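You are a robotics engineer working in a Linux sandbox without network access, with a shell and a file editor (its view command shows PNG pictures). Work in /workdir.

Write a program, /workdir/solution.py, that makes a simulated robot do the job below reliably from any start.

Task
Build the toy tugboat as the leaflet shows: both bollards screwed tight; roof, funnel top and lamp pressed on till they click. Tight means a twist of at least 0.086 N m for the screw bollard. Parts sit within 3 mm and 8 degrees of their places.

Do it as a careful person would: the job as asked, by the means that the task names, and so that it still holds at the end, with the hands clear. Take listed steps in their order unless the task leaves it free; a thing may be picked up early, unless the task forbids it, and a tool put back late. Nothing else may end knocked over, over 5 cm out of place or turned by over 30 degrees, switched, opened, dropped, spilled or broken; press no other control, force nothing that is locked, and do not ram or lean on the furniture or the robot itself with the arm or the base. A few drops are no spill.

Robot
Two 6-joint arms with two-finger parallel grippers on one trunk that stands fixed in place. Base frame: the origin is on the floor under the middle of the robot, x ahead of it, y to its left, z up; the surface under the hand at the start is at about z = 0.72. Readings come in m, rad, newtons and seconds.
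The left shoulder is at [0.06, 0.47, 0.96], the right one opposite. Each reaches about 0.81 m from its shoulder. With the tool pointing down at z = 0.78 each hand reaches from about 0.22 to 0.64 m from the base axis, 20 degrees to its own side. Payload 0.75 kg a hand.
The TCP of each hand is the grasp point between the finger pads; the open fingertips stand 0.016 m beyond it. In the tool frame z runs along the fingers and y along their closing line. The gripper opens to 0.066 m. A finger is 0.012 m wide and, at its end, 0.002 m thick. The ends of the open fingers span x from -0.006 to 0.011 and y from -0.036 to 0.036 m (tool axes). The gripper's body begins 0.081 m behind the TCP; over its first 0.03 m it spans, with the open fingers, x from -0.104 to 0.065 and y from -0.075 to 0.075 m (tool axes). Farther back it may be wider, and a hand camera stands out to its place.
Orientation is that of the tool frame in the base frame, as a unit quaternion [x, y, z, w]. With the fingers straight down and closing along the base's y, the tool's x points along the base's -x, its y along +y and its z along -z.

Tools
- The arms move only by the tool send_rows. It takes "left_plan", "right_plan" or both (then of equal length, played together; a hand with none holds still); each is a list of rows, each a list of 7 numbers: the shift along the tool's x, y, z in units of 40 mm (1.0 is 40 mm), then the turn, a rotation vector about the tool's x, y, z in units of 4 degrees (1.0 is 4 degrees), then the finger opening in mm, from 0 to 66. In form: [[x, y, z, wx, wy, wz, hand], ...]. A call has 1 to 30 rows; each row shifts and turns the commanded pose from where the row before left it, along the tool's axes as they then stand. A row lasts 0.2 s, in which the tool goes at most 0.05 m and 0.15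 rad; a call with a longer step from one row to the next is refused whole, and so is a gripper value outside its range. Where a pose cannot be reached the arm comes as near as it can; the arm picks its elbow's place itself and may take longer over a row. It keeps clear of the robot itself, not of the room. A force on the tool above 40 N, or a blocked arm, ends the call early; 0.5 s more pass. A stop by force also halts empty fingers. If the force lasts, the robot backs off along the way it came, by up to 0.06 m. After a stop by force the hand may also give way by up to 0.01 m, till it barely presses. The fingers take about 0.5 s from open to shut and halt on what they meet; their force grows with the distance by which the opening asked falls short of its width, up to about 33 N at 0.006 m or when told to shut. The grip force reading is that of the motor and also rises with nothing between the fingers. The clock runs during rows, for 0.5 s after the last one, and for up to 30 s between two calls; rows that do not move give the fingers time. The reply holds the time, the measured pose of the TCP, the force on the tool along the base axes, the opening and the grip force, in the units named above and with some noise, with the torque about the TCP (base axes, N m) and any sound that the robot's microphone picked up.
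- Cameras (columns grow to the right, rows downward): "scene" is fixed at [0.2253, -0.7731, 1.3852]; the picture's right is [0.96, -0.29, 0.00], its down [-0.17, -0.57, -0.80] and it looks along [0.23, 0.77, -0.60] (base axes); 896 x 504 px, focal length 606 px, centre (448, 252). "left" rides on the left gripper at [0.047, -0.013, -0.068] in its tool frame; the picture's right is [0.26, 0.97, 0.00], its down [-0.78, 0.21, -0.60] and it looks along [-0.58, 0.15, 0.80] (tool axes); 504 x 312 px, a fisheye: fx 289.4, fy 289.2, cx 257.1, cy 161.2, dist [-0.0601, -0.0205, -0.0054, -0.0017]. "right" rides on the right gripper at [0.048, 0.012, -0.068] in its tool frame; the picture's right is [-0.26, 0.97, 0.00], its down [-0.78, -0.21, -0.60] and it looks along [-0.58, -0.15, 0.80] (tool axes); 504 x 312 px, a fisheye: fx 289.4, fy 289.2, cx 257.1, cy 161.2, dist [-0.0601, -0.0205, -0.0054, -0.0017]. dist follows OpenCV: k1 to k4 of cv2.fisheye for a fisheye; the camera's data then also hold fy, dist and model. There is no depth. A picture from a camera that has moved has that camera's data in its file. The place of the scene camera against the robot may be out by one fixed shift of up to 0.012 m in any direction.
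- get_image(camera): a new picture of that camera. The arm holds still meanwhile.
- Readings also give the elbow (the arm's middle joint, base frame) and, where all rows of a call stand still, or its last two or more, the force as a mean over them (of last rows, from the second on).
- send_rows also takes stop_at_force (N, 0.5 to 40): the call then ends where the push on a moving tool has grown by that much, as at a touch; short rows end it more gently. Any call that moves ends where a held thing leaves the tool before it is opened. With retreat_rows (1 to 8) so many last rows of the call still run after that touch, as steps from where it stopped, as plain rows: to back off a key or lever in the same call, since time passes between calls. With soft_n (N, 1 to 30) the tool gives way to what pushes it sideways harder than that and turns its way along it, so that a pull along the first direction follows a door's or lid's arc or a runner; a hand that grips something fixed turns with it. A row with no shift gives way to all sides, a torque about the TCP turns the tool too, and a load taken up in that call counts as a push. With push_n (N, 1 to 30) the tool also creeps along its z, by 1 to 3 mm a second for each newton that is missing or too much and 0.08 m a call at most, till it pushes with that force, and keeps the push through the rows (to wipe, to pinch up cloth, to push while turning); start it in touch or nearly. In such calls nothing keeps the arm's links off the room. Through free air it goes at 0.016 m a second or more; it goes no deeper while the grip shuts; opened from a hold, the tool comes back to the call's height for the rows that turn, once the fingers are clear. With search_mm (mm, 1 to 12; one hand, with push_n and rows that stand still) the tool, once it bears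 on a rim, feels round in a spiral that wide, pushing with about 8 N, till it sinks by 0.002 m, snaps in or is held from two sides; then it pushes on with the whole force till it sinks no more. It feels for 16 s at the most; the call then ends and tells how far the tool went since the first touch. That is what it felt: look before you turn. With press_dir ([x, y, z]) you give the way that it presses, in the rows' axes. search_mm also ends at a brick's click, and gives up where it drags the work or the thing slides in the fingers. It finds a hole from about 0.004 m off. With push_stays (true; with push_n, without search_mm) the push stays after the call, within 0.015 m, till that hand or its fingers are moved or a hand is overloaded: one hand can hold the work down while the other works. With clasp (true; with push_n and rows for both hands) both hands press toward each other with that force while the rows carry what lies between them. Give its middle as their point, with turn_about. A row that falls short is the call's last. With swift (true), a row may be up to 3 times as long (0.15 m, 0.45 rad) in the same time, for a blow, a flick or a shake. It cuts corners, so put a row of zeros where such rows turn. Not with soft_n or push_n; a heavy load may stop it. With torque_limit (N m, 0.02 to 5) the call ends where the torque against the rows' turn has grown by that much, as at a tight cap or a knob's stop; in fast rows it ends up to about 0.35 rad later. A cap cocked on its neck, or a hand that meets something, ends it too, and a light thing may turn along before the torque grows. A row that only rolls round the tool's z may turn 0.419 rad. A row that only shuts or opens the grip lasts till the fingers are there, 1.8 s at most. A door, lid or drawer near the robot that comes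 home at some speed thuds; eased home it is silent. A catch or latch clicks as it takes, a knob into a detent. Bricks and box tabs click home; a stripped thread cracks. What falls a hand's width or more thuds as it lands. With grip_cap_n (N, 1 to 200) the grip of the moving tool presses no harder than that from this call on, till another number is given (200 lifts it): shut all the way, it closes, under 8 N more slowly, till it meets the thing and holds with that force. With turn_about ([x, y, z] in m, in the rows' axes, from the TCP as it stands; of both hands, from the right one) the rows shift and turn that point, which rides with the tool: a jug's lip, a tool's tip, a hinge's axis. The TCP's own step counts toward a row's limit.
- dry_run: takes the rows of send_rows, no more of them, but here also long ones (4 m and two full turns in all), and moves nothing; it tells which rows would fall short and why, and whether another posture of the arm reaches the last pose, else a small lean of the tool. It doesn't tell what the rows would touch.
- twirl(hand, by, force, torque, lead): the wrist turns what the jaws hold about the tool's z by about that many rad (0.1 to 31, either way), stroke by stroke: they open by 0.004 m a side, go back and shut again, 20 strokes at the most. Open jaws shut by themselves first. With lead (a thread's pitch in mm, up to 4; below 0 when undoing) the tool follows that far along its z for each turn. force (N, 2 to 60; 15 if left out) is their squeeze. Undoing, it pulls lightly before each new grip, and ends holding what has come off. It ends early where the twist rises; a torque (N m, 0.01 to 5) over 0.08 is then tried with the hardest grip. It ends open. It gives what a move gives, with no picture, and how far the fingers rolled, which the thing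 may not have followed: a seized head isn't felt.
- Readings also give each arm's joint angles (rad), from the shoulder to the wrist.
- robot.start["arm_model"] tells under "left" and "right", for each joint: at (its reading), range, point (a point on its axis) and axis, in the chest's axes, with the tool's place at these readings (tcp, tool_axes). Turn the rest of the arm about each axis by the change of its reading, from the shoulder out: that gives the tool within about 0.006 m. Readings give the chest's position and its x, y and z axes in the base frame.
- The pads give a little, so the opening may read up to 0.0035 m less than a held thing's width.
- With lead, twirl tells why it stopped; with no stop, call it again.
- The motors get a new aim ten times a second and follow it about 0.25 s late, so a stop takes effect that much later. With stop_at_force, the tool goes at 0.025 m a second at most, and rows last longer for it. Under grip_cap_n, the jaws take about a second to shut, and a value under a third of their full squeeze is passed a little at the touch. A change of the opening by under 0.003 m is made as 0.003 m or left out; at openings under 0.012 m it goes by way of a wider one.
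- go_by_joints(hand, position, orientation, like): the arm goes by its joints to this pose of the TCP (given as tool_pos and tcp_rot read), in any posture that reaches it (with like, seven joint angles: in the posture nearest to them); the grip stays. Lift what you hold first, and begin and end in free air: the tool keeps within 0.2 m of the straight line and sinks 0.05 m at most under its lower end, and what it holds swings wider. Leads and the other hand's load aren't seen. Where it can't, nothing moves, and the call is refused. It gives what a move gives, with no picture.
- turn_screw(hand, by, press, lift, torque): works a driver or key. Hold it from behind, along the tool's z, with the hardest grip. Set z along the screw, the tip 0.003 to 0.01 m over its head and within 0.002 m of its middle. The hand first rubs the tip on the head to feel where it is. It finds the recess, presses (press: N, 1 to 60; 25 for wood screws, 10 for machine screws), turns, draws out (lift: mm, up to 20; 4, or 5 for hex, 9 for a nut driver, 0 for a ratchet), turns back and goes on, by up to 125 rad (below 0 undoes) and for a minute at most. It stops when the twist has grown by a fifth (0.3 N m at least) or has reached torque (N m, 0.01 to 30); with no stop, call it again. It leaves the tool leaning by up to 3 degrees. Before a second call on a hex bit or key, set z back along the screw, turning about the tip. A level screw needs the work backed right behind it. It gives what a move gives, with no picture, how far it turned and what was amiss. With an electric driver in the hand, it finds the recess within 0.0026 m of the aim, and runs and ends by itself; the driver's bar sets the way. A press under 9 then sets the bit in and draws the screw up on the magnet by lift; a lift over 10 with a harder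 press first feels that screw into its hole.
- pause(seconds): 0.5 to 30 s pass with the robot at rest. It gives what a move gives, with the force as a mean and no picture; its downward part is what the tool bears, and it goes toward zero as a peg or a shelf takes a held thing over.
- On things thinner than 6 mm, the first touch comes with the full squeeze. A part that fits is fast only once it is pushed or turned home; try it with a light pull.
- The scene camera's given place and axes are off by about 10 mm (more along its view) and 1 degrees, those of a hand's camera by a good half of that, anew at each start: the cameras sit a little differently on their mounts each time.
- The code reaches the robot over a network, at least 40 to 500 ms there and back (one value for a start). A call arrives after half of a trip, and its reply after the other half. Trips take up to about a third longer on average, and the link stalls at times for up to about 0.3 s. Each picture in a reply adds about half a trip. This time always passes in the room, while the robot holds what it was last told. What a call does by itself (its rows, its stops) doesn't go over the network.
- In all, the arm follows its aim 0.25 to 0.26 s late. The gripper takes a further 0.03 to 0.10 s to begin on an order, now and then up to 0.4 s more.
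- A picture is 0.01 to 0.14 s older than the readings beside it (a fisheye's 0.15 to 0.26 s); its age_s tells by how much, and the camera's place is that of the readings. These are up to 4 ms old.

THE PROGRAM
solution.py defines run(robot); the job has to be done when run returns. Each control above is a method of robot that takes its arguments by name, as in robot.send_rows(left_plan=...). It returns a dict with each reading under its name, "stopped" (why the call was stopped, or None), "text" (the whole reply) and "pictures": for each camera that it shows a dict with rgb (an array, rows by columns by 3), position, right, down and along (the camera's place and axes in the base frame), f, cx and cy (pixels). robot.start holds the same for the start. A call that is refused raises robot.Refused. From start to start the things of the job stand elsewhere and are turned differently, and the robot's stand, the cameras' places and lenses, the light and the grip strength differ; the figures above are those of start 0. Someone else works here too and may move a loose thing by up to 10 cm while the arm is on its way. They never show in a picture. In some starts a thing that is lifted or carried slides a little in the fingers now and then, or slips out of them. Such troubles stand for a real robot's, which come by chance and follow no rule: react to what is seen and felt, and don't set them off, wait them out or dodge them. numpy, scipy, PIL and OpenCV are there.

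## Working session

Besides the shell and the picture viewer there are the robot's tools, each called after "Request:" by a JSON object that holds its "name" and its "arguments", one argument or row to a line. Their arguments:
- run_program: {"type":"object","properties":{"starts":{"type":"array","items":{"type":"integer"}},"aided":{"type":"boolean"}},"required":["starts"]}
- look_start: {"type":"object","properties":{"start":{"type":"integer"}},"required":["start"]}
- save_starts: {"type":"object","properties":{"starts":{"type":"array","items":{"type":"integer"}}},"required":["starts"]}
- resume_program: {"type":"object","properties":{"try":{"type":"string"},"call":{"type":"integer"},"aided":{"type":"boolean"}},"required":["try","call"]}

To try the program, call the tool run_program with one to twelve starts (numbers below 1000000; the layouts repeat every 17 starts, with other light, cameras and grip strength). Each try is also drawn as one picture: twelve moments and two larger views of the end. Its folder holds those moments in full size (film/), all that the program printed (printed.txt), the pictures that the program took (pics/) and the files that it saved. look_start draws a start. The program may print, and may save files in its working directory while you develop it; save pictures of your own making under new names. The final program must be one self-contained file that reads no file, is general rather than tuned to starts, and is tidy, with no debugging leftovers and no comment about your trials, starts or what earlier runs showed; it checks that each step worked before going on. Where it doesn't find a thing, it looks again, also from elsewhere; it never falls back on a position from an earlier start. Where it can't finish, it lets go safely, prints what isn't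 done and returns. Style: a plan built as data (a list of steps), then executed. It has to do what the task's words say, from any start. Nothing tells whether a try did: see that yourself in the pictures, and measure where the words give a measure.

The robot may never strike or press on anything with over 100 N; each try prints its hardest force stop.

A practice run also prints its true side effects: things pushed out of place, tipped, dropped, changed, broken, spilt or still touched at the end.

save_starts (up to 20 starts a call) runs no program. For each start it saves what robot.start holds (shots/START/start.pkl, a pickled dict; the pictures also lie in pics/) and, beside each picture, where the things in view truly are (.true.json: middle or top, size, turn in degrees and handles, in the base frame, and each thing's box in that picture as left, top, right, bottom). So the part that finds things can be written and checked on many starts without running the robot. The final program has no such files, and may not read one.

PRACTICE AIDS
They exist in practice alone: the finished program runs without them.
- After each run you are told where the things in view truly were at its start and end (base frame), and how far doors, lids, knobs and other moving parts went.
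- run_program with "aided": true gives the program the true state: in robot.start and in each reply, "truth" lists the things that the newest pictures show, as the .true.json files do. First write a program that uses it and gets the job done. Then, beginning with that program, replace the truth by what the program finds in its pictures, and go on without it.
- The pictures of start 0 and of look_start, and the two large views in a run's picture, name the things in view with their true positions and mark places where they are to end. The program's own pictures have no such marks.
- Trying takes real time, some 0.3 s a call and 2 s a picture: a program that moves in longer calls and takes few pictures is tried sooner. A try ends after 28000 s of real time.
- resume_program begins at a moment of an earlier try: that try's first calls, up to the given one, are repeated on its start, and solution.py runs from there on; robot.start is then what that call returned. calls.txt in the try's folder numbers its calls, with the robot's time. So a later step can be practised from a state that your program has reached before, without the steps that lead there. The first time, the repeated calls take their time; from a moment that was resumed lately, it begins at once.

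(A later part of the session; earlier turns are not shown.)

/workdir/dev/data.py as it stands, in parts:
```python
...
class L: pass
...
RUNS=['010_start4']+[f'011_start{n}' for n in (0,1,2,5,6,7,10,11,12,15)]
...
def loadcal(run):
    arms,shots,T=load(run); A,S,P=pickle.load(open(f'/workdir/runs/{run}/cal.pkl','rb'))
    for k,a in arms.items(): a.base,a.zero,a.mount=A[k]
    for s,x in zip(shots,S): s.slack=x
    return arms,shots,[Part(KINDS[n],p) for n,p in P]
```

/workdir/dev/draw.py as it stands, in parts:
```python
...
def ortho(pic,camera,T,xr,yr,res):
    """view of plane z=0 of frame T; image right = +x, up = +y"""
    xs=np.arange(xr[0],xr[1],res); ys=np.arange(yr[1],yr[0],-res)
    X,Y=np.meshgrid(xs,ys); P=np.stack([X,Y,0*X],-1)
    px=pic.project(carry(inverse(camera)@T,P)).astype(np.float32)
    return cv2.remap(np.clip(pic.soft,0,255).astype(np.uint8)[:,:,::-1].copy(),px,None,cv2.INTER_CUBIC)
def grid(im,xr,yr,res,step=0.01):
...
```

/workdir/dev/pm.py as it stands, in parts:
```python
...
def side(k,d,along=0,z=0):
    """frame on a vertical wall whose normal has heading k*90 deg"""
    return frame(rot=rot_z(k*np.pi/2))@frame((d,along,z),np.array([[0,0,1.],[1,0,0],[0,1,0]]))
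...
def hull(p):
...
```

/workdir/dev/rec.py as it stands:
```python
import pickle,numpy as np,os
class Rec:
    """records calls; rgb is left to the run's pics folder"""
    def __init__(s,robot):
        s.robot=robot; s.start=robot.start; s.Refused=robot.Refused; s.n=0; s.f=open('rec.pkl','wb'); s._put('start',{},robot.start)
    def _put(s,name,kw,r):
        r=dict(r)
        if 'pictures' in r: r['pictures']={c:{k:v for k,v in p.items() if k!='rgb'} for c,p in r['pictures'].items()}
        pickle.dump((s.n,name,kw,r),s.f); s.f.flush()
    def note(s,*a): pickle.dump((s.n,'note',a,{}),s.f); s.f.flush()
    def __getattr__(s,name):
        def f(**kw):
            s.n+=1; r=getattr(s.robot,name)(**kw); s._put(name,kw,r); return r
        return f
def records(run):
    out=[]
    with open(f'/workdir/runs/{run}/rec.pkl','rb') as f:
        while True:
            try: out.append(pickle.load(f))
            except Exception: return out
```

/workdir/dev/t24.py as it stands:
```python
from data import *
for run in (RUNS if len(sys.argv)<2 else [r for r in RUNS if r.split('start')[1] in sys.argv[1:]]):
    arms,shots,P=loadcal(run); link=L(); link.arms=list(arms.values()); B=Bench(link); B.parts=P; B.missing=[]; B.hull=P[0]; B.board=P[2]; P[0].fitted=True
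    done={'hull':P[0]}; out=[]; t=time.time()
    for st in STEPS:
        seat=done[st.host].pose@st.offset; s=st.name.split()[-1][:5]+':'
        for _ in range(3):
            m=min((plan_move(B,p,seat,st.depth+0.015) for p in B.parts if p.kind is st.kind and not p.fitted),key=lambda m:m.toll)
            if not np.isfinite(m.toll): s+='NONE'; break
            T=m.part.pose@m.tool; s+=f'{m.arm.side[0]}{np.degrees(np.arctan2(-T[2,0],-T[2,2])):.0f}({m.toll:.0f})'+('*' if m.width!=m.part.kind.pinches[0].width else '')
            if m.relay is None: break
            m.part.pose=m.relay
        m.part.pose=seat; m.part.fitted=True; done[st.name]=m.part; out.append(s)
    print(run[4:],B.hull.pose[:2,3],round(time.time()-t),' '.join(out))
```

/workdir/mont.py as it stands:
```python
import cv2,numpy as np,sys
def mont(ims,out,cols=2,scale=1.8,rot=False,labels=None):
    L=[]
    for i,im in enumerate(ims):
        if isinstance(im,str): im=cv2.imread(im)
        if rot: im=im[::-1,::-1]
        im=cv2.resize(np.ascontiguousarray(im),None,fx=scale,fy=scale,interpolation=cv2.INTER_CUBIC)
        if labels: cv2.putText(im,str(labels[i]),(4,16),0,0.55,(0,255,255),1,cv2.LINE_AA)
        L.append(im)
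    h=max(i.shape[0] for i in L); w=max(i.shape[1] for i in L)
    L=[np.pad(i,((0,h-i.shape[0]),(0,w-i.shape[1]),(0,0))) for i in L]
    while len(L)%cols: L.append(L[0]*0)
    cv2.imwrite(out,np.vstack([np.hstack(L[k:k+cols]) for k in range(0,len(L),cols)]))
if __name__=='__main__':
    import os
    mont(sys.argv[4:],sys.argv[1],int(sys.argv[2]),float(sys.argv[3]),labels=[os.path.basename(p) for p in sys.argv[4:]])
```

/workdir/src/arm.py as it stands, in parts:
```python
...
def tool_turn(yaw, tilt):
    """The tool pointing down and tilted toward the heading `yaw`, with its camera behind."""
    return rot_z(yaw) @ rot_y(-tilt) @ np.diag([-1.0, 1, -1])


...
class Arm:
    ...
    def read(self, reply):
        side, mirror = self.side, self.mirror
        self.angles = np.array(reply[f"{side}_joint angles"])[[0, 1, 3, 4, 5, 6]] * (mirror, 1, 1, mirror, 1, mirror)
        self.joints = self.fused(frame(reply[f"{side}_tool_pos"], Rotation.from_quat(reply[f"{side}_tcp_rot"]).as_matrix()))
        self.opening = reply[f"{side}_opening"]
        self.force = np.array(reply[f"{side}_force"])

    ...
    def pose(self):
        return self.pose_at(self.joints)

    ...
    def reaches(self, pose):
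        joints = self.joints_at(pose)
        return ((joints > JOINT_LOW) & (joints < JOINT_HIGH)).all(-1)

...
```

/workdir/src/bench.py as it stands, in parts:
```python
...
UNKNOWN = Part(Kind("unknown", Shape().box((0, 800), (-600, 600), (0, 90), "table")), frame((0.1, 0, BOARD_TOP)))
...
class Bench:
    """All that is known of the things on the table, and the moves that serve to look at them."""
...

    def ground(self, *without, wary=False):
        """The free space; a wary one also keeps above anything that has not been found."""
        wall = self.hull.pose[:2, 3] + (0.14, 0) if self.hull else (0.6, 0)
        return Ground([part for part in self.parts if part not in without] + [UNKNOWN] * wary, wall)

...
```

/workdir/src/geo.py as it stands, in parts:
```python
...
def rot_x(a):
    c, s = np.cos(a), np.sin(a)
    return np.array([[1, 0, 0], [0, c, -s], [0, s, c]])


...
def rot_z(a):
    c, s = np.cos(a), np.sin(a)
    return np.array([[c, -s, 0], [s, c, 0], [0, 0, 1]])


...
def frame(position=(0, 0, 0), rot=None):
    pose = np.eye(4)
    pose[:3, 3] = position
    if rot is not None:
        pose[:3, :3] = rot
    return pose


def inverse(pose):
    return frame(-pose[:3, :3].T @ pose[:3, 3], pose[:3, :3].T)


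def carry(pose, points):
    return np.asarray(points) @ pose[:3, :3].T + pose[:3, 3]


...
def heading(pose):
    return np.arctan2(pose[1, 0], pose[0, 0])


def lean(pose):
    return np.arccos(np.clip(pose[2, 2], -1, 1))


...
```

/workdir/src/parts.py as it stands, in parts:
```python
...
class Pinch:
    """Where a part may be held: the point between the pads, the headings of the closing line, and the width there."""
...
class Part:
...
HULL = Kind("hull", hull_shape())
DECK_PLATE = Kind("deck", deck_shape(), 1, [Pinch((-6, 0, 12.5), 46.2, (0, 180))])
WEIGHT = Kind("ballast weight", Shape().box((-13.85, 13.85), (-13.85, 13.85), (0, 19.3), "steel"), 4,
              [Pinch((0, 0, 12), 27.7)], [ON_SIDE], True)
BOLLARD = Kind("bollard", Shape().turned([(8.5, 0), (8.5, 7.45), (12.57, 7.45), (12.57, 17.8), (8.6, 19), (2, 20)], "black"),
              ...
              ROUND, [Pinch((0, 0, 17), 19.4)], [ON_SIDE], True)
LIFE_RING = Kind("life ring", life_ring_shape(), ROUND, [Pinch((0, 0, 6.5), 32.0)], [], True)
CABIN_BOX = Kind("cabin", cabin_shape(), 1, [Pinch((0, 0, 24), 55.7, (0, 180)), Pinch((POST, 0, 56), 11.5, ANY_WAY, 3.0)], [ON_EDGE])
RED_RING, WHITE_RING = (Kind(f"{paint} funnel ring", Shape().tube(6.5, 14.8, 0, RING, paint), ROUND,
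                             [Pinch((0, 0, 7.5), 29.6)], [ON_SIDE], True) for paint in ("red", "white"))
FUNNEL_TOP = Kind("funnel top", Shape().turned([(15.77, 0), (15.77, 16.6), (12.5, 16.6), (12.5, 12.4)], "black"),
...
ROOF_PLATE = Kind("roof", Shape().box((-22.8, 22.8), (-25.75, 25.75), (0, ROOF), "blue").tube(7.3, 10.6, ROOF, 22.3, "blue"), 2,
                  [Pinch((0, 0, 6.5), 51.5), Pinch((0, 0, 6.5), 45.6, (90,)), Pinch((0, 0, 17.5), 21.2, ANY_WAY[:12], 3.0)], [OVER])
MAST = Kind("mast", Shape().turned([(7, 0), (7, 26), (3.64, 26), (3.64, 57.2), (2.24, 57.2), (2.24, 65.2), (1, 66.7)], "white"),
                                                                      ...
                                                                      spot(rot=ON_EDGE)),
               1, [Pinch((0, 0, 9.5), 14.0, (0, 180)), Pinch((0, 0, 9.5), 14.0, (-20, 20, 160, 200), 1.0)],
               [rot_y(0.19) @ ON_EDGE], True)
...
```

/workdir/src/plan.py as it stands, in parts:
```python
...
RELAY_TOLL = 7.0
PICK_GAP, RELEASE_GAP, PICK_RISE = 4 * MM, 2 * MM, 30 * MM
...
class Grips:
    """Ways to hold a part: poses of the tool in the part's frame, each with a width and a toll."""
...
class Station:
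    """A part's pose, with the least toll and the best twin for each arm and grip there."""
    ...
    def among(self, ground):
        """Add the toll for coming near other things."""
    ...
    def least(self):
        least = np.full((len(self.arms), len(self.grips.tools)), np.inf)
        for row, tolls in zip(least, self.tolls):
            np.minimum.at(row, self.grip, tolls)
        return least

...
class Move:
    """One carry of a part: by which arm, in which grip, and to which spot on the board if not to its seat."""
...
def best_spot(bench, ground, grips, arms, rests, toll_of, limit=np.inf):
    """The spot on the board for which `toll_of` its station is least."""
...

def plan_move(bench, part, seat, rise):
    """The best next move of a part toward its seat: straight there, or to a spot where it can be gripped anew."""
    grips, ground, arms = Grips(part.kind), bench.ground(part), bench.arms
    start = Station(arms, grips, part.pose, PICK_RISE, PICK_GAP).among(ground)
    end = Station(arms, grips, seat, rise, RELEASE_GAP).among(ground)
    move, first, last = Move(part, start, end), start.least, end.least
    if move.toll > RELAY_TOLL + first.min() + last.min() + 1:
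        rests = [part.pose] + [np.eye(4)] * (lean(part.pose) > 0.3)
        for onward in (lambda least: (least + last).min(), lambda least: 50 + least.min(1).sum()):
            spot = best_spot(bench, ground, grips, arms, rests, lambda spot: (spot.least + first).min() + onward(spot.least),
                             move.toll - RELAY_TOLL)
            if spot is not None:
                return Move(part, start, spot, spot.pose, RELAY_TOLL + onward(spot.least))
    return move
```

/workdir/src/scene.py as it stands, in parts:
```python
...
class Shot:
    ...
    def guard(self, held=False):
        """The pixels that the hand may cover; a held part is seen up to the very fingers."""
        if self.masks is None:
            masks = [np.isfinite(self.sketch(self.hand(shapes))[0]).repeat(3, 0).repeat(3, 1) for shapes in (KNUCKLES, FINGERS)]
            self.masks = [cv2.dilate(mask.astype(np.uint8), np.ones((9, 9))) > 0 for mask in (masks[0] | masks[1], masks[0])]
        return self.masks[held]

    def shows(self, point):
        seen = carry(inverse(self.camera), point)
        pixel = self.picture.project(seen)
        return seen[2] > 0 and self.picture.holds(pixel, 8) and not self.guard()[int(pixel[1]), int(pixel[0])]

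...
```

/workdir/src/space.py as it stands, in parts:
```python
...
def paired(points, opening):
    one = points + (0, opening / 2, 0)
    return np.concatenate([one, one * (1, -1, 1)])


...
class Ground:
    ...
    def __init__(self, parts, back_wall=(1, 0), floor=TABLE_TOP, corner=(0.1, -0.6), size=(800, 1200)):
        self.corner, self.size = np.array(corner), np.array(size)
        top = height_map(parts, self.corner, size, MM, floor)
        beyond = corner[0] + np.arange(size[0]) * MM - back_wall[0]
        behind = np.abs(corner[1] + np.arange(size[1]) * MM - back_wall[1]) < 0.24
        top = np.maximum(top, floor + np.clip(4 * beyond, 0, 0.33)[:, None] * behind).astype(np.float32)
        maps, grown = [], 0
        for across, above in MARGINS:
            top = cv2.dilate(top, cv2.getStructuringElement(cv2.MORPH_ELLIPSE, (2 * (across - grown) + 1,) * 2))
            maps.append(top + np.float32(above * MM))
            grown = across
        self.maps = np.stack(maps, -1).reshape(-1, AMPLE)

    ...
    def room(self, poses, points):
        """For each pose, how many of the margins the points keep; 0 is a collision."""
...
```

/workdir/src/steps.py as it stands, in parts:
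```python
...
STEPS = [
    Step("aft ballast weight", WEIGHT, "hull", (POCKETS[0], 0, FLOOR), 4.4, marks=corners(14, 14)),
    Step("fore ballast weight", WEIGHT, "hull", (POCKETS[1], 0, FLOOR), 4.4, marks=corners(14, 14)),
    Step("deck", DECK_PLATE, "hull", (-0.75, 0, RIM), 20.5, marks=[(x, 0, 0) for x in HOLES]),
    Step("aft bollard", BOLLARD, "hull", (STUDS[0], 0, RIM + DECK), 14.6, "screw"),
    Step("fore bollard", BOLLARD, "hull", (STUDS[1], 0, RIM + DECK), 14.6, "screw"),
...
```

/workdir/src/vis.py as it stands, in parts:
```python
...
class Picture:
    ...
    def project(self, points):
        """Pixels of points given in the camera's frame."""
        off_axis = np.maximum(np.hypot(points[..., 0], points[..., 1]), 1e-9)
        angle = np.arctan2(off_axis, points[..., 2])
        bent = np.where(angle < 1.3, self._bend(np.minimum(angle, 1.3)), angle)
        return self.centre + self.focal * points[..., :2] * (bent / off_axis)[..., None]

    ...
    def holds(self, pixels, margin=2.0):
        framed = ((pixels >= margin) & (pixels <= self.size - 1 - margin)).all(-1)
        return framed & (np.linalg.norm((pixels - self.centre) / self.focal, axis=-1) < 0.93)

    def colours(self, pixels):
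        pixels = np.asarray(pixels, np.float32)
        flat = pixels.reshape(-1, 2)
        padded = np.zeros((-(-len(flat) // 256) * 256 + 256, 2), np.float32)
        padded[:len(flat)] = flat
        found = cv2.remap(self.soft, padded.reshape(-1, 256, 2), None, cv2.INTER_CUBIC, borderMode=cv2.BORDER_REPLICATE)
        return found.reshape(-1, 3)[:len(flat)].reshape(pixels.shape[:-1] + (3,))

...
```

```bash
cd /workdir/dev; sed -i 's/rests = \[part.pose\] + \[np.eye(4)\] \* (lean(part.pose) > 0.3)/rests = [part.pose, np.eye(4)] if lean(part.pose) > 0.3 else [part.pose]/' ../src/plan.py; (python3 t24.py 0 2 7 4 5 > /tmp/a.txt & python3 t24.py 1 6 10 11 12 15 > /tmp/b.txt; wait); cat /tmp/a.txt /tmp/b.txt
```

```text
start4 [0.56 0.02] 6 weigh:l20(1) weigh:NONE deck:l-35(2) bolla:l10(1) bolla:l50(5) barre:l45(3) barre:l35(2) ring:l20(1) ring:l-5(1) cabin:r40(8)* ring:r40(2) ring:r40(2) ring:r40(3) top:l30(1) wheel:r45(4) roof:r45(3) mast:r30(1) penna:r-40(5) lamp:r-30(3) wheel:l5(0)
start0 [ 0.56 -0.08] 9 weigh:r35(2) weigh:l15(11)r40(3) deck:r30(1) bolla:l25(1) bolla:l0(8)r5(0) barre:r25(1) barre:l-0(7)r0(0) ring:l35(2) ring:l25(1) cabin:r10(14)*r-25(1) ring:r25(1) ring:r25(1) ring:r-30(1) top:r25(1) wheel:r-20(1) roof:r-20(2) mast:r15(1) penna:r-30(2) lamp:r20(4) wheel:l20(1)
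start2 [0.46 0.07] 6 weigh:l0(0) weigh:l-10(2) deck:l0(0) bolla:l-10(1) bolla:l-20(1) barre:l15(1) barre:l5(0) ring:l-0(0) ring:l-15(1) cabin:r30(3) ring:r35(2) ring:r35(2) ring:r-40(2) top:r-40(2) wheel:NONE roof:r25(2) mast:l20(1) penna:r-30(2) lamp:r-35(3) wheel:l-5(0)
start5 [ 0.46 -0.13] 7 weigh:l-40(4) weigh:NONE deck:r-0(0) bolla:l15(1) bolla:l0(8)r0(0) barre:r0(0) barre:r20(1) ring:r15(1) ring:l15(1) cabin:r0(0) ring:r-5(0) ring:r-10(1) ring:r-5(1) top:r-10(1) wheel:r0(0) roof:r-10(1) mast:r-10(0) penna:r-10(1) lamp:r-35(2) wheel:l5(0)
start7 [ 0.46 -0.13] 8 weigh:l-35(3) weigh:l-0(8)r0(0) deck:r-5(0) bolla:l15(1) bolla:l-5(8)r0(0) barre:r15(0) barre:l10(7)r0(0) ring:l30(1) ring:l15(1) cabin:r0(0) ring:r-5(0) ring:r-5(0) ring:r-5(1) top:r-5(2) wheel:r-0(0) roof:r-0(1) mast:r-10(0) penna:r-15(1) lamp:r-35(3) wheel:l10(0)
start1 [0.51 0.02] 9 weigh:l10(1) weigh:l-25(1) deck:l20(1) bolla:l-0(0) bolla:l-40(3) barre:l35(2) barre:l25(1) ring:l10(1) ring:l-5(0) cabin:r0(8)l-20(1) ring:r30(2) ring:l20(1) ring:r30(2) top:r30(2) wheel:r25(1) roof:r-25(2) mast:r20(1) penna:r-15(12)r35(2) lamp:r25(2) wheel:l5(0)
start6 [0.51 0.07] 7 weigh:l-5(0) weigh:l10(1) deck:l5(0) bolla:l-0(0) bolla:l25(1) barre:l25(1) barre:l-20(1) ring:l-10(1) ring:l-10(1) cabin:r-15(8)l-10(1) ring:r45(3) ring:r45(3) ring:NONE top:NONE wheel:r-45(6)* roof:r-40(3) mast:l25(1) penna:l25(2) lamp:r-35(3) wheel:l5(0)
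start10 [ 0.51 -0.03] 7 weigh:l-20(1) weigh:l0(9)r25(1) deck:r20(1) bolla:l5(1) bolla:l0(8)r0(0) barre:r40(2) barre:l35(2) ring:l20(1) ring:l-10(1) cabin:r20(1) ring:r20(1) ring:r20(1) ring:r20(1) top:r20(2) wheel:r15(1) roof:r15(1) mast:r15(1) penna:r-35(2) lamp:r20(3) wheel:l15(1)
start11 [ 0.51 -0.13] 8 weigh:l0(8)r5(0) weigh:l20(11)r0(0) deck:r-0(0) bolla:l25(1) bolla:l0(8)r0(0) barre:r5(0) barre:r25(1) ring:l40(3) ring:l25(1) cabin:r15(1) ring:r5(0) ring:r-10(1) ring:r-5(1) top:r-15(1) wheel:NONE roof:r0(1) mast:r-10(0) penna:r-5(1) lamp:r-35(3) wheel:l20(1)
start12 [ 0.57 -0.03] 9 weigh:l-40(3) weigh:l10(11)r40(4) deck:NONE bolla:l15(1) bolla:l-0(8)r10(0) barre:l0(8)r20(1) barre:l50(4) ring:l30(1) ring:l15(1) cabin:r25(12)r-40(4) ring:r35(2) ring:r35(2) ring:r35(2) top:NONE wheel:r-30(4) roof:r-30(4) mast:r25(1) penna:r-40(4) lamp:r-35(3) wheel:l10(0)
start15 [ 0.46 -0.03] 6 weigh:l10(1) weigh:l25(1) deck:r10(0) bolla:l-5(0) bolla:l40(3) barre:l35(2) barre:l25(1) ring:l-10(1) ring:l-10(1) cabin:r5(0) ring:r-15(1) ring:r-15(1) ring:NONE top:r15(1) wheel:r0(0) roof:r-15(8) mast:r-10(0) penna:r10(1) lamp:r-35(2) wheel:l5(0)
```

```bash
cd /workdir/dev; cat > t25.py <<'EOF'
from data import *
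for n,k in ((4,WEIGHT),(2,WHEELHOUSE),(5,WEIGHT),(6,RED_RING),(6,FUNNEL_TOP),(11,WHEELHOUSE),(12,DECK_PLATE),(12,FUNNEL_TOP),(15,RED_RING)):
    run=[r for r in RUNS if r.endswith(f'start{n}')][0]
    arms,shots,P=loadcal(run); link=L(); link.arms=list(arms.values()); B=Bench(link); B.parts=P; B.missing=[]; B.hull=P[0]; B.board=P[2]
    for p in P:
        if p.kind is k:
            g=Grips(k); s=Station(B.arms,g,p.pose,PICK_RISE,PICK_GAP); a=s.least.min(1); b=s.among(B.ground(p)).least.min(1)
            print(n,k.name,'pos',p.pose[:3,3]/MM,'rel',(p.pose[:2,3]-B.hull.pose[:2,3])/MM,round(np.degrees(heading(p.pose))),a,b)
EOF
python3 t25.py; cd ..; python3 mont.py v/a.png 2 0.8 shots/2/pics/000_scene.png shots/6/pics/000_scene.png shots/12/pics/000_scene.png shots/5/pics/000_scene.png
```

```text
4 ballast weight pos [350.22 279.44 728.  ] rel [-207.5   256.58] 13 [ inf 0.05] [ inf 0.25]
4 ballast weight pos [587.2  372.59 728.  ] rel [ 29.48 349.73] 28 [ inf 0.02] [ inf 0.22]
2 wheelhouse pos [559.97 -20.89 728.  ] rel [104.01 -93.98] 83 [0.62  inf] [inf inf]
5 ballast weight pos [552.56 -17.95 728.  ] rel [ 91.81 108.74] -1 [0.99  inf] [inf inf]
5 ballast weight pos [388.25 139.91 728.  ] rel [-72.49 266.6 ] 5 [ inf 0.02] [ inf 0.22]
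6 red funnel ring pos [ 417.17 -162.07  728.  ] rel [ -91.5 -233.2] 9 [ 0. inf] [0.2 inf]
6 red funnel ring pos [601.45  47.91 728.  ] rel [ 92.78 -23.22] -7 [ inf 0.41] [inf inf]
6 funnel top pos [601.5   -7.02 728.  ] rel [ 92.83 -78.15] 5 [2.61 4.95] [inf inf]
11 wheelhouse pos [ 613.86 -152.58  728.  ] rel [105.68 -23.06] 96 [0.18  inf] [1.5 inf]
12 deck pos [413.67 -15.24 728.  ] rel [-154.82   12.32] -89 [0.04 0.03] [0.24 0.23]
12 funnel top pos [658.96 -68.51 728.  ] rel [ 90.47 -40.95] 5 [4.45  inf] [inf inf]
15 red funnel ring pos [ 251.84 -320.28  728.  ] rel [-203.35 -294.39] 7 [0.12  inf] [0.33  inf]
15 red funnel ring pos [544.17   3.09 728.  ] rel [88.98 28.98] -9 [0.36 0.35] [inf inf]
```

View /workdir/v/a.png

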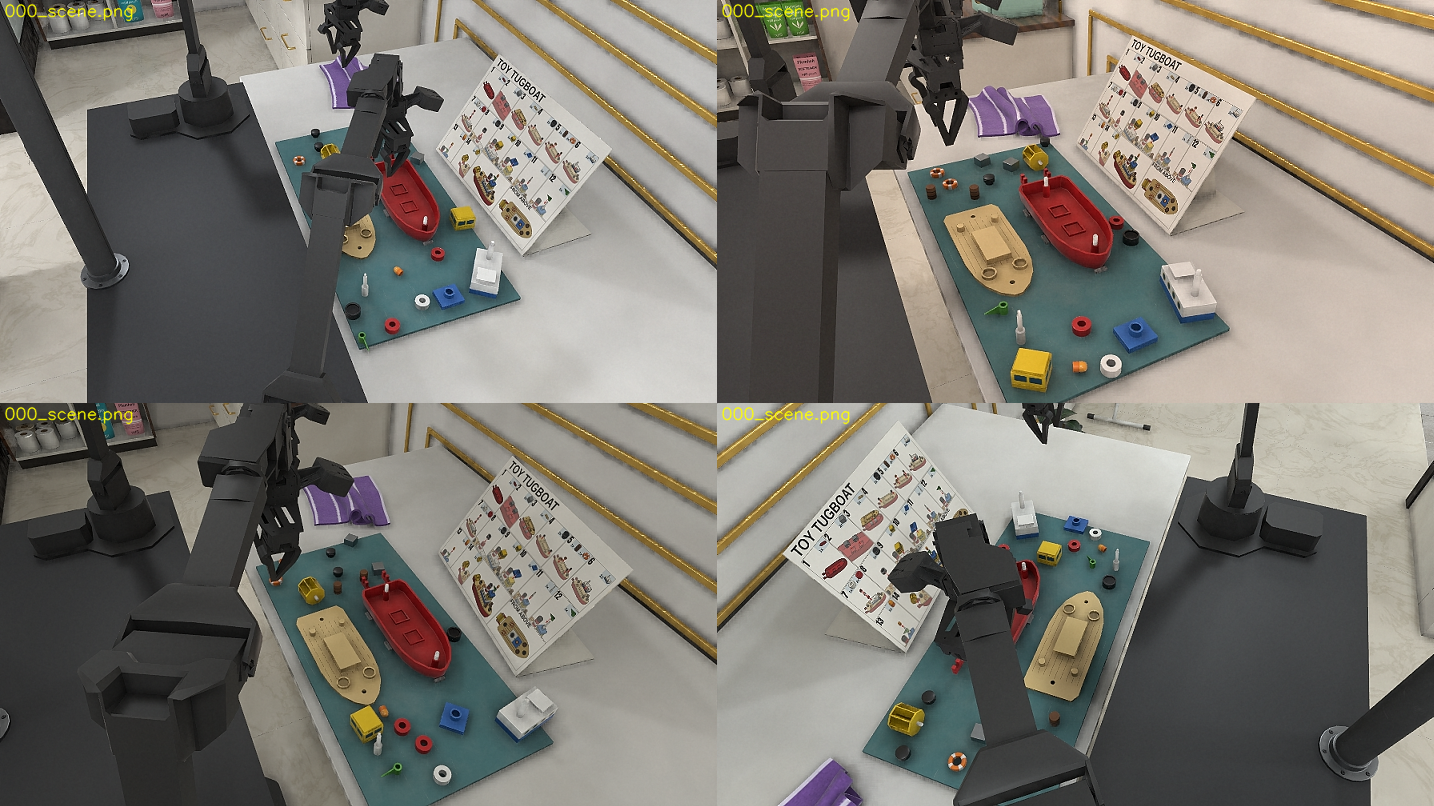

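```bash
cd /workdir/dev; cat > t26.py <<'EOF'
from data import *
from draw import ortho,grid
# plane sweep: find the leaflet's plane in the hull frame by photo-consistency
for run in RUNS:
    arms,shots,P=loadcal(run); hull=P[0]
    S=[s for s in shots if s.shows(carry(hull.pose,(0,0.2,0.05)))]
    def plane(y,a,yaw=0): return hull.pose@frame((0,y,-0.0075),rot_z(yaw)@rot_x(a))
    X,Y=np.meshgrid(np.arange(-0.12,0.12,0.002),np.arange(0.02,0.16,0.002)); G=np.stack([X,Y,0*X],-1)
    def cost(v):
        T=plane(*v); I=[];W=[]
        for s in S:
            px=s.picture.project(carry(inverse(s.camera)@T,G)); ok=s.picture.holds(px); c=np.clip(px.astype(int),0,s.picture.size-1); ok&=~s.guard()[c[...,1],c[...,0]]
            g=np.log(s.picture.colours(px).mean(2)+10).astype(np.float32); g=cv2.GaussianBlur(g,(0,0),1)-cv2.GaussianBlur(g,(0,0),5); I.append(g*ok);W.append(ok)
        I=np.array(I);W=np.array(W); n=W.sum(0)
        return -((I.sum(0)**2-(I**2).sum(0)).sum()/((n-1)*(I**2).sum(0)).sum())
    best=min(((cost((y,a,0)),y,a) for y in np.arange(0.12,0.2,0.008) for a in np.radians(range(35,75,5))))
    from scipy.optimize import minimize
    r=minimize(lambda v:cost((v[0]*0.01,v[1]*0.1,v[2]*0.1)),[best[1]*100,best[2]*10,0],method='Nelder-Mead',options=dict(xatol=0.02,fatol=1e-3,initial_simplex=np.array([best[1]*100,best[2]*10,0])+np.vstack([np.zeros(3),np.eye(3)*0.4])))
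    print(run,len(S),round(r.fun,2),r.x*(10,5.73,5.73),hull.pose[:2,3],round(np.degrees(heading(hull.pose)),1))
    if run in RUNS[:6]:
        T=plane(r.x[0]*0.01,r.x[1]*0.1,r.x[2]*0.1); xr,yr=(-0.25,0.25),(-0.02,0.3)
        s=[shots[3],shots[15]]; globals().setdefault('ims',[]).append(grid(np.maximum(*[ortho(k.picture,k.camera,T,xr,yr,0.001) for k in s]),xr,yr,0.001,0.04))
mont(ims,'/workdir/v/a.png',3,1)
EOF
python3 t26.py
```

```text
010_start4 10 -0.98 [170.04  59.87  -8.63] [0.56 0.02] -89.9
011_start0 10 -0.96 [152.31  59.23   1.63] [ 0.56 -0.08] -89.8
011_start1 13 -0.96 [171.72  59.92  -3.75] [0.51 0.02] -90.4
011_start2 14 -0.95 [176.07  60.33   1.87] [0.46 0.07] -89.9
011_start5 12 -0.94 [170.24  59.6    5.33] [ 0.46 -0.13] -89.9
011_start6 11 -0.93 [172.13  59.73  -0.39] [0.51 0.07] -89.9
011_start7 12 -0.95 [189.72  60.11   0.83] [ 0.46 -0.13] -89.5
011_start10 10 -0.97 [147.33  59.37   1.61] [ 0.51 -0.03] -90.3
011_start11 10 -0.96 [175.29  59.7   -0.67] [ 0.51 -0.13] -90.4
011_start12 10 -0.97 [180.26  60.54  -9.58] [ 0.57 -0.03] -89.9
011_start15 10 -0.96 [171.11  59.95  -3.69] [ 0.46 -0.03] -90.0
```

View /workdir/v/a.png

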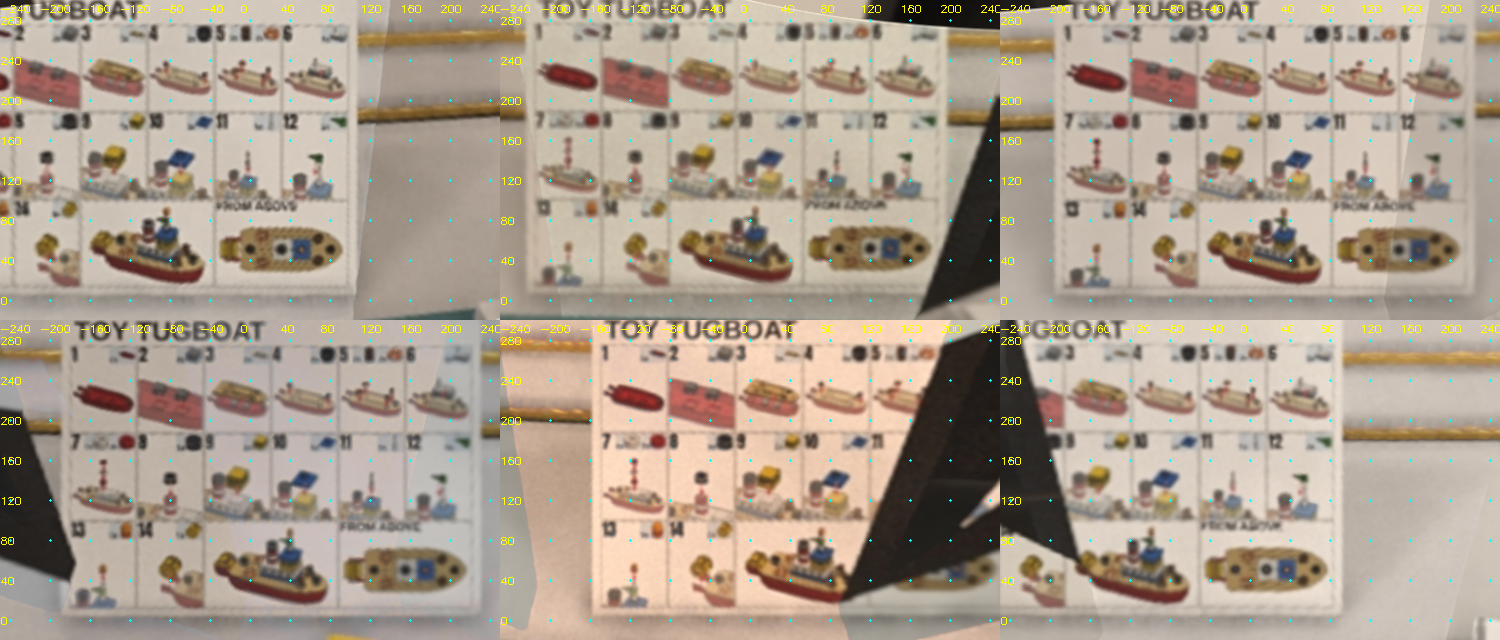

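```bash
cd /workdir/src; python3 - <<'EOF'
s=open('space.py').read()
s=s.replace("- back_wall[1]) < 0.24","- back_wall[1]) < 0.3").replace("np.clip(4 * beyond, 0, 0.33)","np.clip(1.75 * beyond, 0, 0.33)")
open('space.py','w').write(s)
s=open('bench.py').read()
s=s.replace("+ (0.14, 0) if","+ (0.14, 0.05) if")
s=s.replace('''    def ground(self, *without, wary=False):''','''    def ground(self, *without, wary=False, coming=()):''')
s=s.replace("if part not in without] + [UNKNOWN] * wary, wall)","if part not in without] + [UNKNOWN] * wary + list(coming), wall)")
open('bench.py','w').write(s)
s=open('parts.py').read()
s=s.replace('[Pinch((-6, 0, 12.5), 46.2, (0, 180))])','[Pinch((x, 0, 13), 46.2, (0, 180), toll) for x, toll in ((-6, 0), (-28, 3), (16, 3), (30, 6))])')
s=s.replace("[Pinch((0, 0, 12), 27.7)]","[Pinch((0, 0, 13.5), 27.7)]")
s=s.replace("[Pinch((0, 0, 6.5), 32.0)]","[Pinch((0, 0, 7.5), 32.0)]")
s=s.replace("[Pinch((0, 0, 7.5), 29.6)]","[Pinch((0, 0, 8.5), 29.6)]")
s=s.replace("[Pinch((0, 0, 6.5), 51.5), Pinch((0, 0, 6.5), 45.6, (90,))","[Pinch((0, 0, 7.5), 51.5), Pinch((0, 0, 7.5), 45.6, (90,))")
s=s.replace("Pinch((0, 0, 9.5), 14.0, (-20, 20, 160, 200), 1.0)]","Pinch((0, 0, 9.5), 14.0, (-30, -15, 15, 30, 150, 165, 195, 210), 1.0)]")
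open('parts.py','w').write(s)
s=open('plan.py').read()
a=s.index("def plan_move")
s=s[:a]+'''def plan_move(bench, part, seat, rise, coming=()):
    """The best next move of a part toward its seat: straight there, or to a spot where it can be gripped anew.

    With parts that are `coming` before it, the move is one that keeps it within reach, if there is need of that."""
    grips, ground, arms = Grips(part.kind), bench.ground(part), bench.arms
    later = bench.ground(part, coming=coming) if coming else ground
    start = Station(arms, grips, part.pose, PICK_RISE, PICK_GAP).among(ground)
    first = start.least
    if coming and Station(arms, grips, part.pose, PICK_RISE, PICK_GAP).among(later).least.min() < first.min() + 4:
        return None
    end = Station(arms, grips, seat, rise, RELEASE_GAP).among(later)
    move, last = None if coming else Move(part, start, end), end.least
    limit = np.inf if coming else move.toll - RELAY_TOLL
    if limit > first.min() + last.min() + 1:
        rests = [part.pose, np.eye(4)] if lean(part.pose) > 0.3 else [part.pose]
        for onward in (lambda least: (least + last).min(), lambda least: 50 + least.min(1).sum()):
            spot = best_spot(bench, later, grips, arms, rests, lambda spot: (spot.least + first).min() + onward(spot.least), limit)
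            if spot is not None:
                return Move(part, start, spot, spot.pose, RELAY_TOLL + onward(spot.least))
    return move
'''
open('plan.py','w').write(s)
EOF
cd ../dev; cat > t24.py <<'EOF'
from data import *
def desc(m):
    T=m.part.pose@m.tool; return f'{m.arm.side[0]}{np.degrees(np.arctan2(-T[2,0],-T[2,2])):.0f}({m.toll:.0f})'+('*' if m.width!=m.part.kind.pinches[0].width else '')
for run in (RUNS if len(sys.argv)<2 else [r for r in RUNS if r.split('start')[1] in sys.argv[1:]]):
    arms,shots,P=loadcal(run); link=L(); link.arms=list(arms.values()); B=Bench(link); B.parts=P; B.missing=[]; B.hull=P[0]; B.board=P[2]; P[0].fitted=True
    done={'hull':P[0]}; out=[]; t=time.time(); coming=[]
    for st in STEPS:
        seat=done[st.host].pose@st.offset
        for p in B.parts:
            if p.kind is st.kind and coming and st.kind is not WEIGHT:
                m=plan_move(B,p,seat,st.depth+0.015,coming)
                if m: out.append('EARLY '+p.kind.name+desc(m)); p.pose=m.relay
        done[st.name]=Part(st.kind,seat); coming.append(done[st.name])
    for st in STEPS:
        seat=done[st.host].pose@st.offset; s=st.name.split()[-1][:5]+':'
        for _ in range(3):
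            m=min((plan_move(B,p,seat,st.depth+0.015) for p in B.parts if p.kind is st.kind and not p.fitted),key=lambda m:m.toll)
            if not np.isfinite(m.toll): s+='NONE'; break
            s+=desc(m)
            if m.relay is None: break
            m.part.pose=m.relay
        m.part.pose=seat; m.part.fitted=True; done[st.name]=m.part
        if m.toll>3.5 or len(s)>16: out.append(s)
    print(run[4:],B.hull.pose[:2,3],round(time.time()-t),' '.join(out))
EOF
(python3 t24.py 0 2 7 4 5 > /tmp/a.txt & python3 t24.py 1 6 10 11 12 15 > /tmp/b.txt; wait); cat /tmp/a.txt /tmp/b.txt
```

```text
start4 [0.56 0.02] 16 weigh:NONE bolla:l50(5) cabin:r40(8)* wheel:r45(4) penna:r35(5)
start0 [ 0.56 -0.08] 16 weigh:l15(11)r40(3) barre:l-0(7)r0(0) cabin:r10(14)*r-25(1) lamp:r20(4)
start2 [0.46 0.07] 14 
start5 [ 0.46 -0.13] 16 weigh:l-40(4) weigh:NONE
start7 [ 0.46 -0.13] 16 weigh:l-0(8)r0(0) bolla:l-5(8)r0(0) barre:l10(7)r0(0)
start1 [0.51 0.02] 19 cabin:r0(8)l-20(1) penna:r15(12)r-35(2)
start6 [0.51 0.07] 15 cabin:r-15(8)l-10(1) ring:NONE top:NONE wheel:r-45(6)*
start10 [ 0.51 -0.03] 15 weigh:l0(9)r25(1)
start11 [ 0.51 -0.13] 16 EARLY wheelhouser15(8)* weigh:l20(11)r0(0)
start12 [ 0.57 -0.03] 17 weigh:l10(11)r40(4) deck:r40(9) bolla:l-0(8)r10(0) barre:l0(8)r20(1) barre:l50(4) cabin:r25(12)r-40(4) top:NONE wheel:r-30(4) roof:r-30(4) penna:r-40(4)
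start15 [ 0.46 -0.03] 14 ring:NONE
```

```bash
cd /workdir/dev; cat > t25.py <<'EOF'
from data import *
for n,k in ((5,WEIGHT),(6,FUNNEL_TOP),(15,RED_RING)):
    run=[r for r in RUNS if r.endswith(f'start{n}')][0]
    arms,shots,P=loadcal(run); link=L(); link.arms=list(arms.values()); B=Bench(link); B.parts=P; B.missing=[]; B.hull=P[0]; B.board=P[2]
    for p in P:
        if p.kind is k and p.pose[0,3]>B.hull.pose[0,3]+0.07:
            G=B.ground(p); w=k.pinches[0].width+8*MM; print(n,k.name)
            for yaw in (range(-90,91,15) if k is not WEIGHT else (-90,0,90)):
                T=np.array([frame(carry(p.pose,k.pinches[0].point),tool_turn(np.radians(yaw),np.radians(t)))@frame(-PAD) for t in range(-30,51,10)])
                print(yaw,' '.join(f'{a}{b}{c}'+('r' if r else '-')+('l' if l else '-') for a,b,c,r,l in zip(G.room(T,paired(FINGER_POINTS,w)),G.room(T,paired(KNUCKLE_POINTS,w)),G.room(T,PALM_POINTS),B.arms[0].reaches(T),B.arms[1].reaches(T))))
EOF
python3 t25.py
```

```text
5 ballast weight
-90 004-- 056-- 066-- 166-- 066-- 056-- 155-- 255-- 353--
0 560-- 560-- 560-- 562-- 565-- 552-- 130-- 000r- 000r-
90 155-- 056-- 066-- 166-- 066-- 056-- 035-- 003-- 003--
6 funnel top
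-90 550-- 456-- 456-- 266-- 156-- 056-- 005-- 005-- 000--
-75 550-- 554-- 565-- 366-- 056-- 056-- 004-- 002-- 000--
-60 510-- 550-- 555-- 566-- 256-- 056-- 000-- 000-- 000--
-45 500-- 540-- 550-- 565-- 556-- 056-- 013-- 000-- 000--
-30 510-- 550-- 560-- 560-- 556-- 556-- 015-- 004-- 000--
-15 540-- 550-- 560-- 560-- 556-- 556-- 405-- 002-- 000--
0 550-- 560-- 560-- 560-- 556-- 556-- 016-- 005-- 000--
15 540-- 550-- 560-- 560-- 556-- 154-- 010-- 000-- 000--
30 510-- 550-- 560-- 560-- 255-- 051-- 010-- 000-- 000r-
45 500-- 540-- 550-- 365-- 056-- 055-- 000-- 000-- 000--
60 510-- 450-- 455-- 366-- 156-- 056-- 005-- 004-- 001--
75 300-- 354-- 355-- 466-- 356-- 356-- 206-- 205-- 205--
90 004-- 056-- 056-- 266-- 356-- 456-- 555-- 555-- 550--
15 red funnel ring
-90 005-- 026-- 056-- 066-- 056-- 056-- 006-- 004-- 003--
-75 002-- 025-- 056-- 066-- 056-- 056-- 003-- 003-l 000-l
-60 340-- 150-- 055-- 066-- 056-- 056-- 020-l 020-l 010-l
-45 530-- 450-- 260-- 065-- 056-- 056-- 044-l 040-l 000--
-30 530-- 550-- 560-- 363-- 056-- 056-- 035-l 000-l 000--
-15 550-- 560-- 560-- 560-- 356-- 056-- 006-l 002-l 000-l
0 560-- 560-- 560-- 562-- 556-- 356-- 006-- 002-- 000--
15 550-- 560-- 560-- 560-- 356-- 056-- 006-- 002r- 000r-
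30 530-- 550-- 560-- 363-- 056-- 056-- 036r- 002r- 000--
45 530-- 450-- 260-- 065-- 056-- 056-- 045r- 042r- 000--
60 340-- 150-- 055-- 066-- 056-- 056-- 021r- 020r- 010--
75 002-- 025-- 056-- 066-- 056-- 056-- 000-- 000r- 000r-
90 005-- 026-- 056-- 066-- 056-- 056-- 004-- 003-- 003--
```

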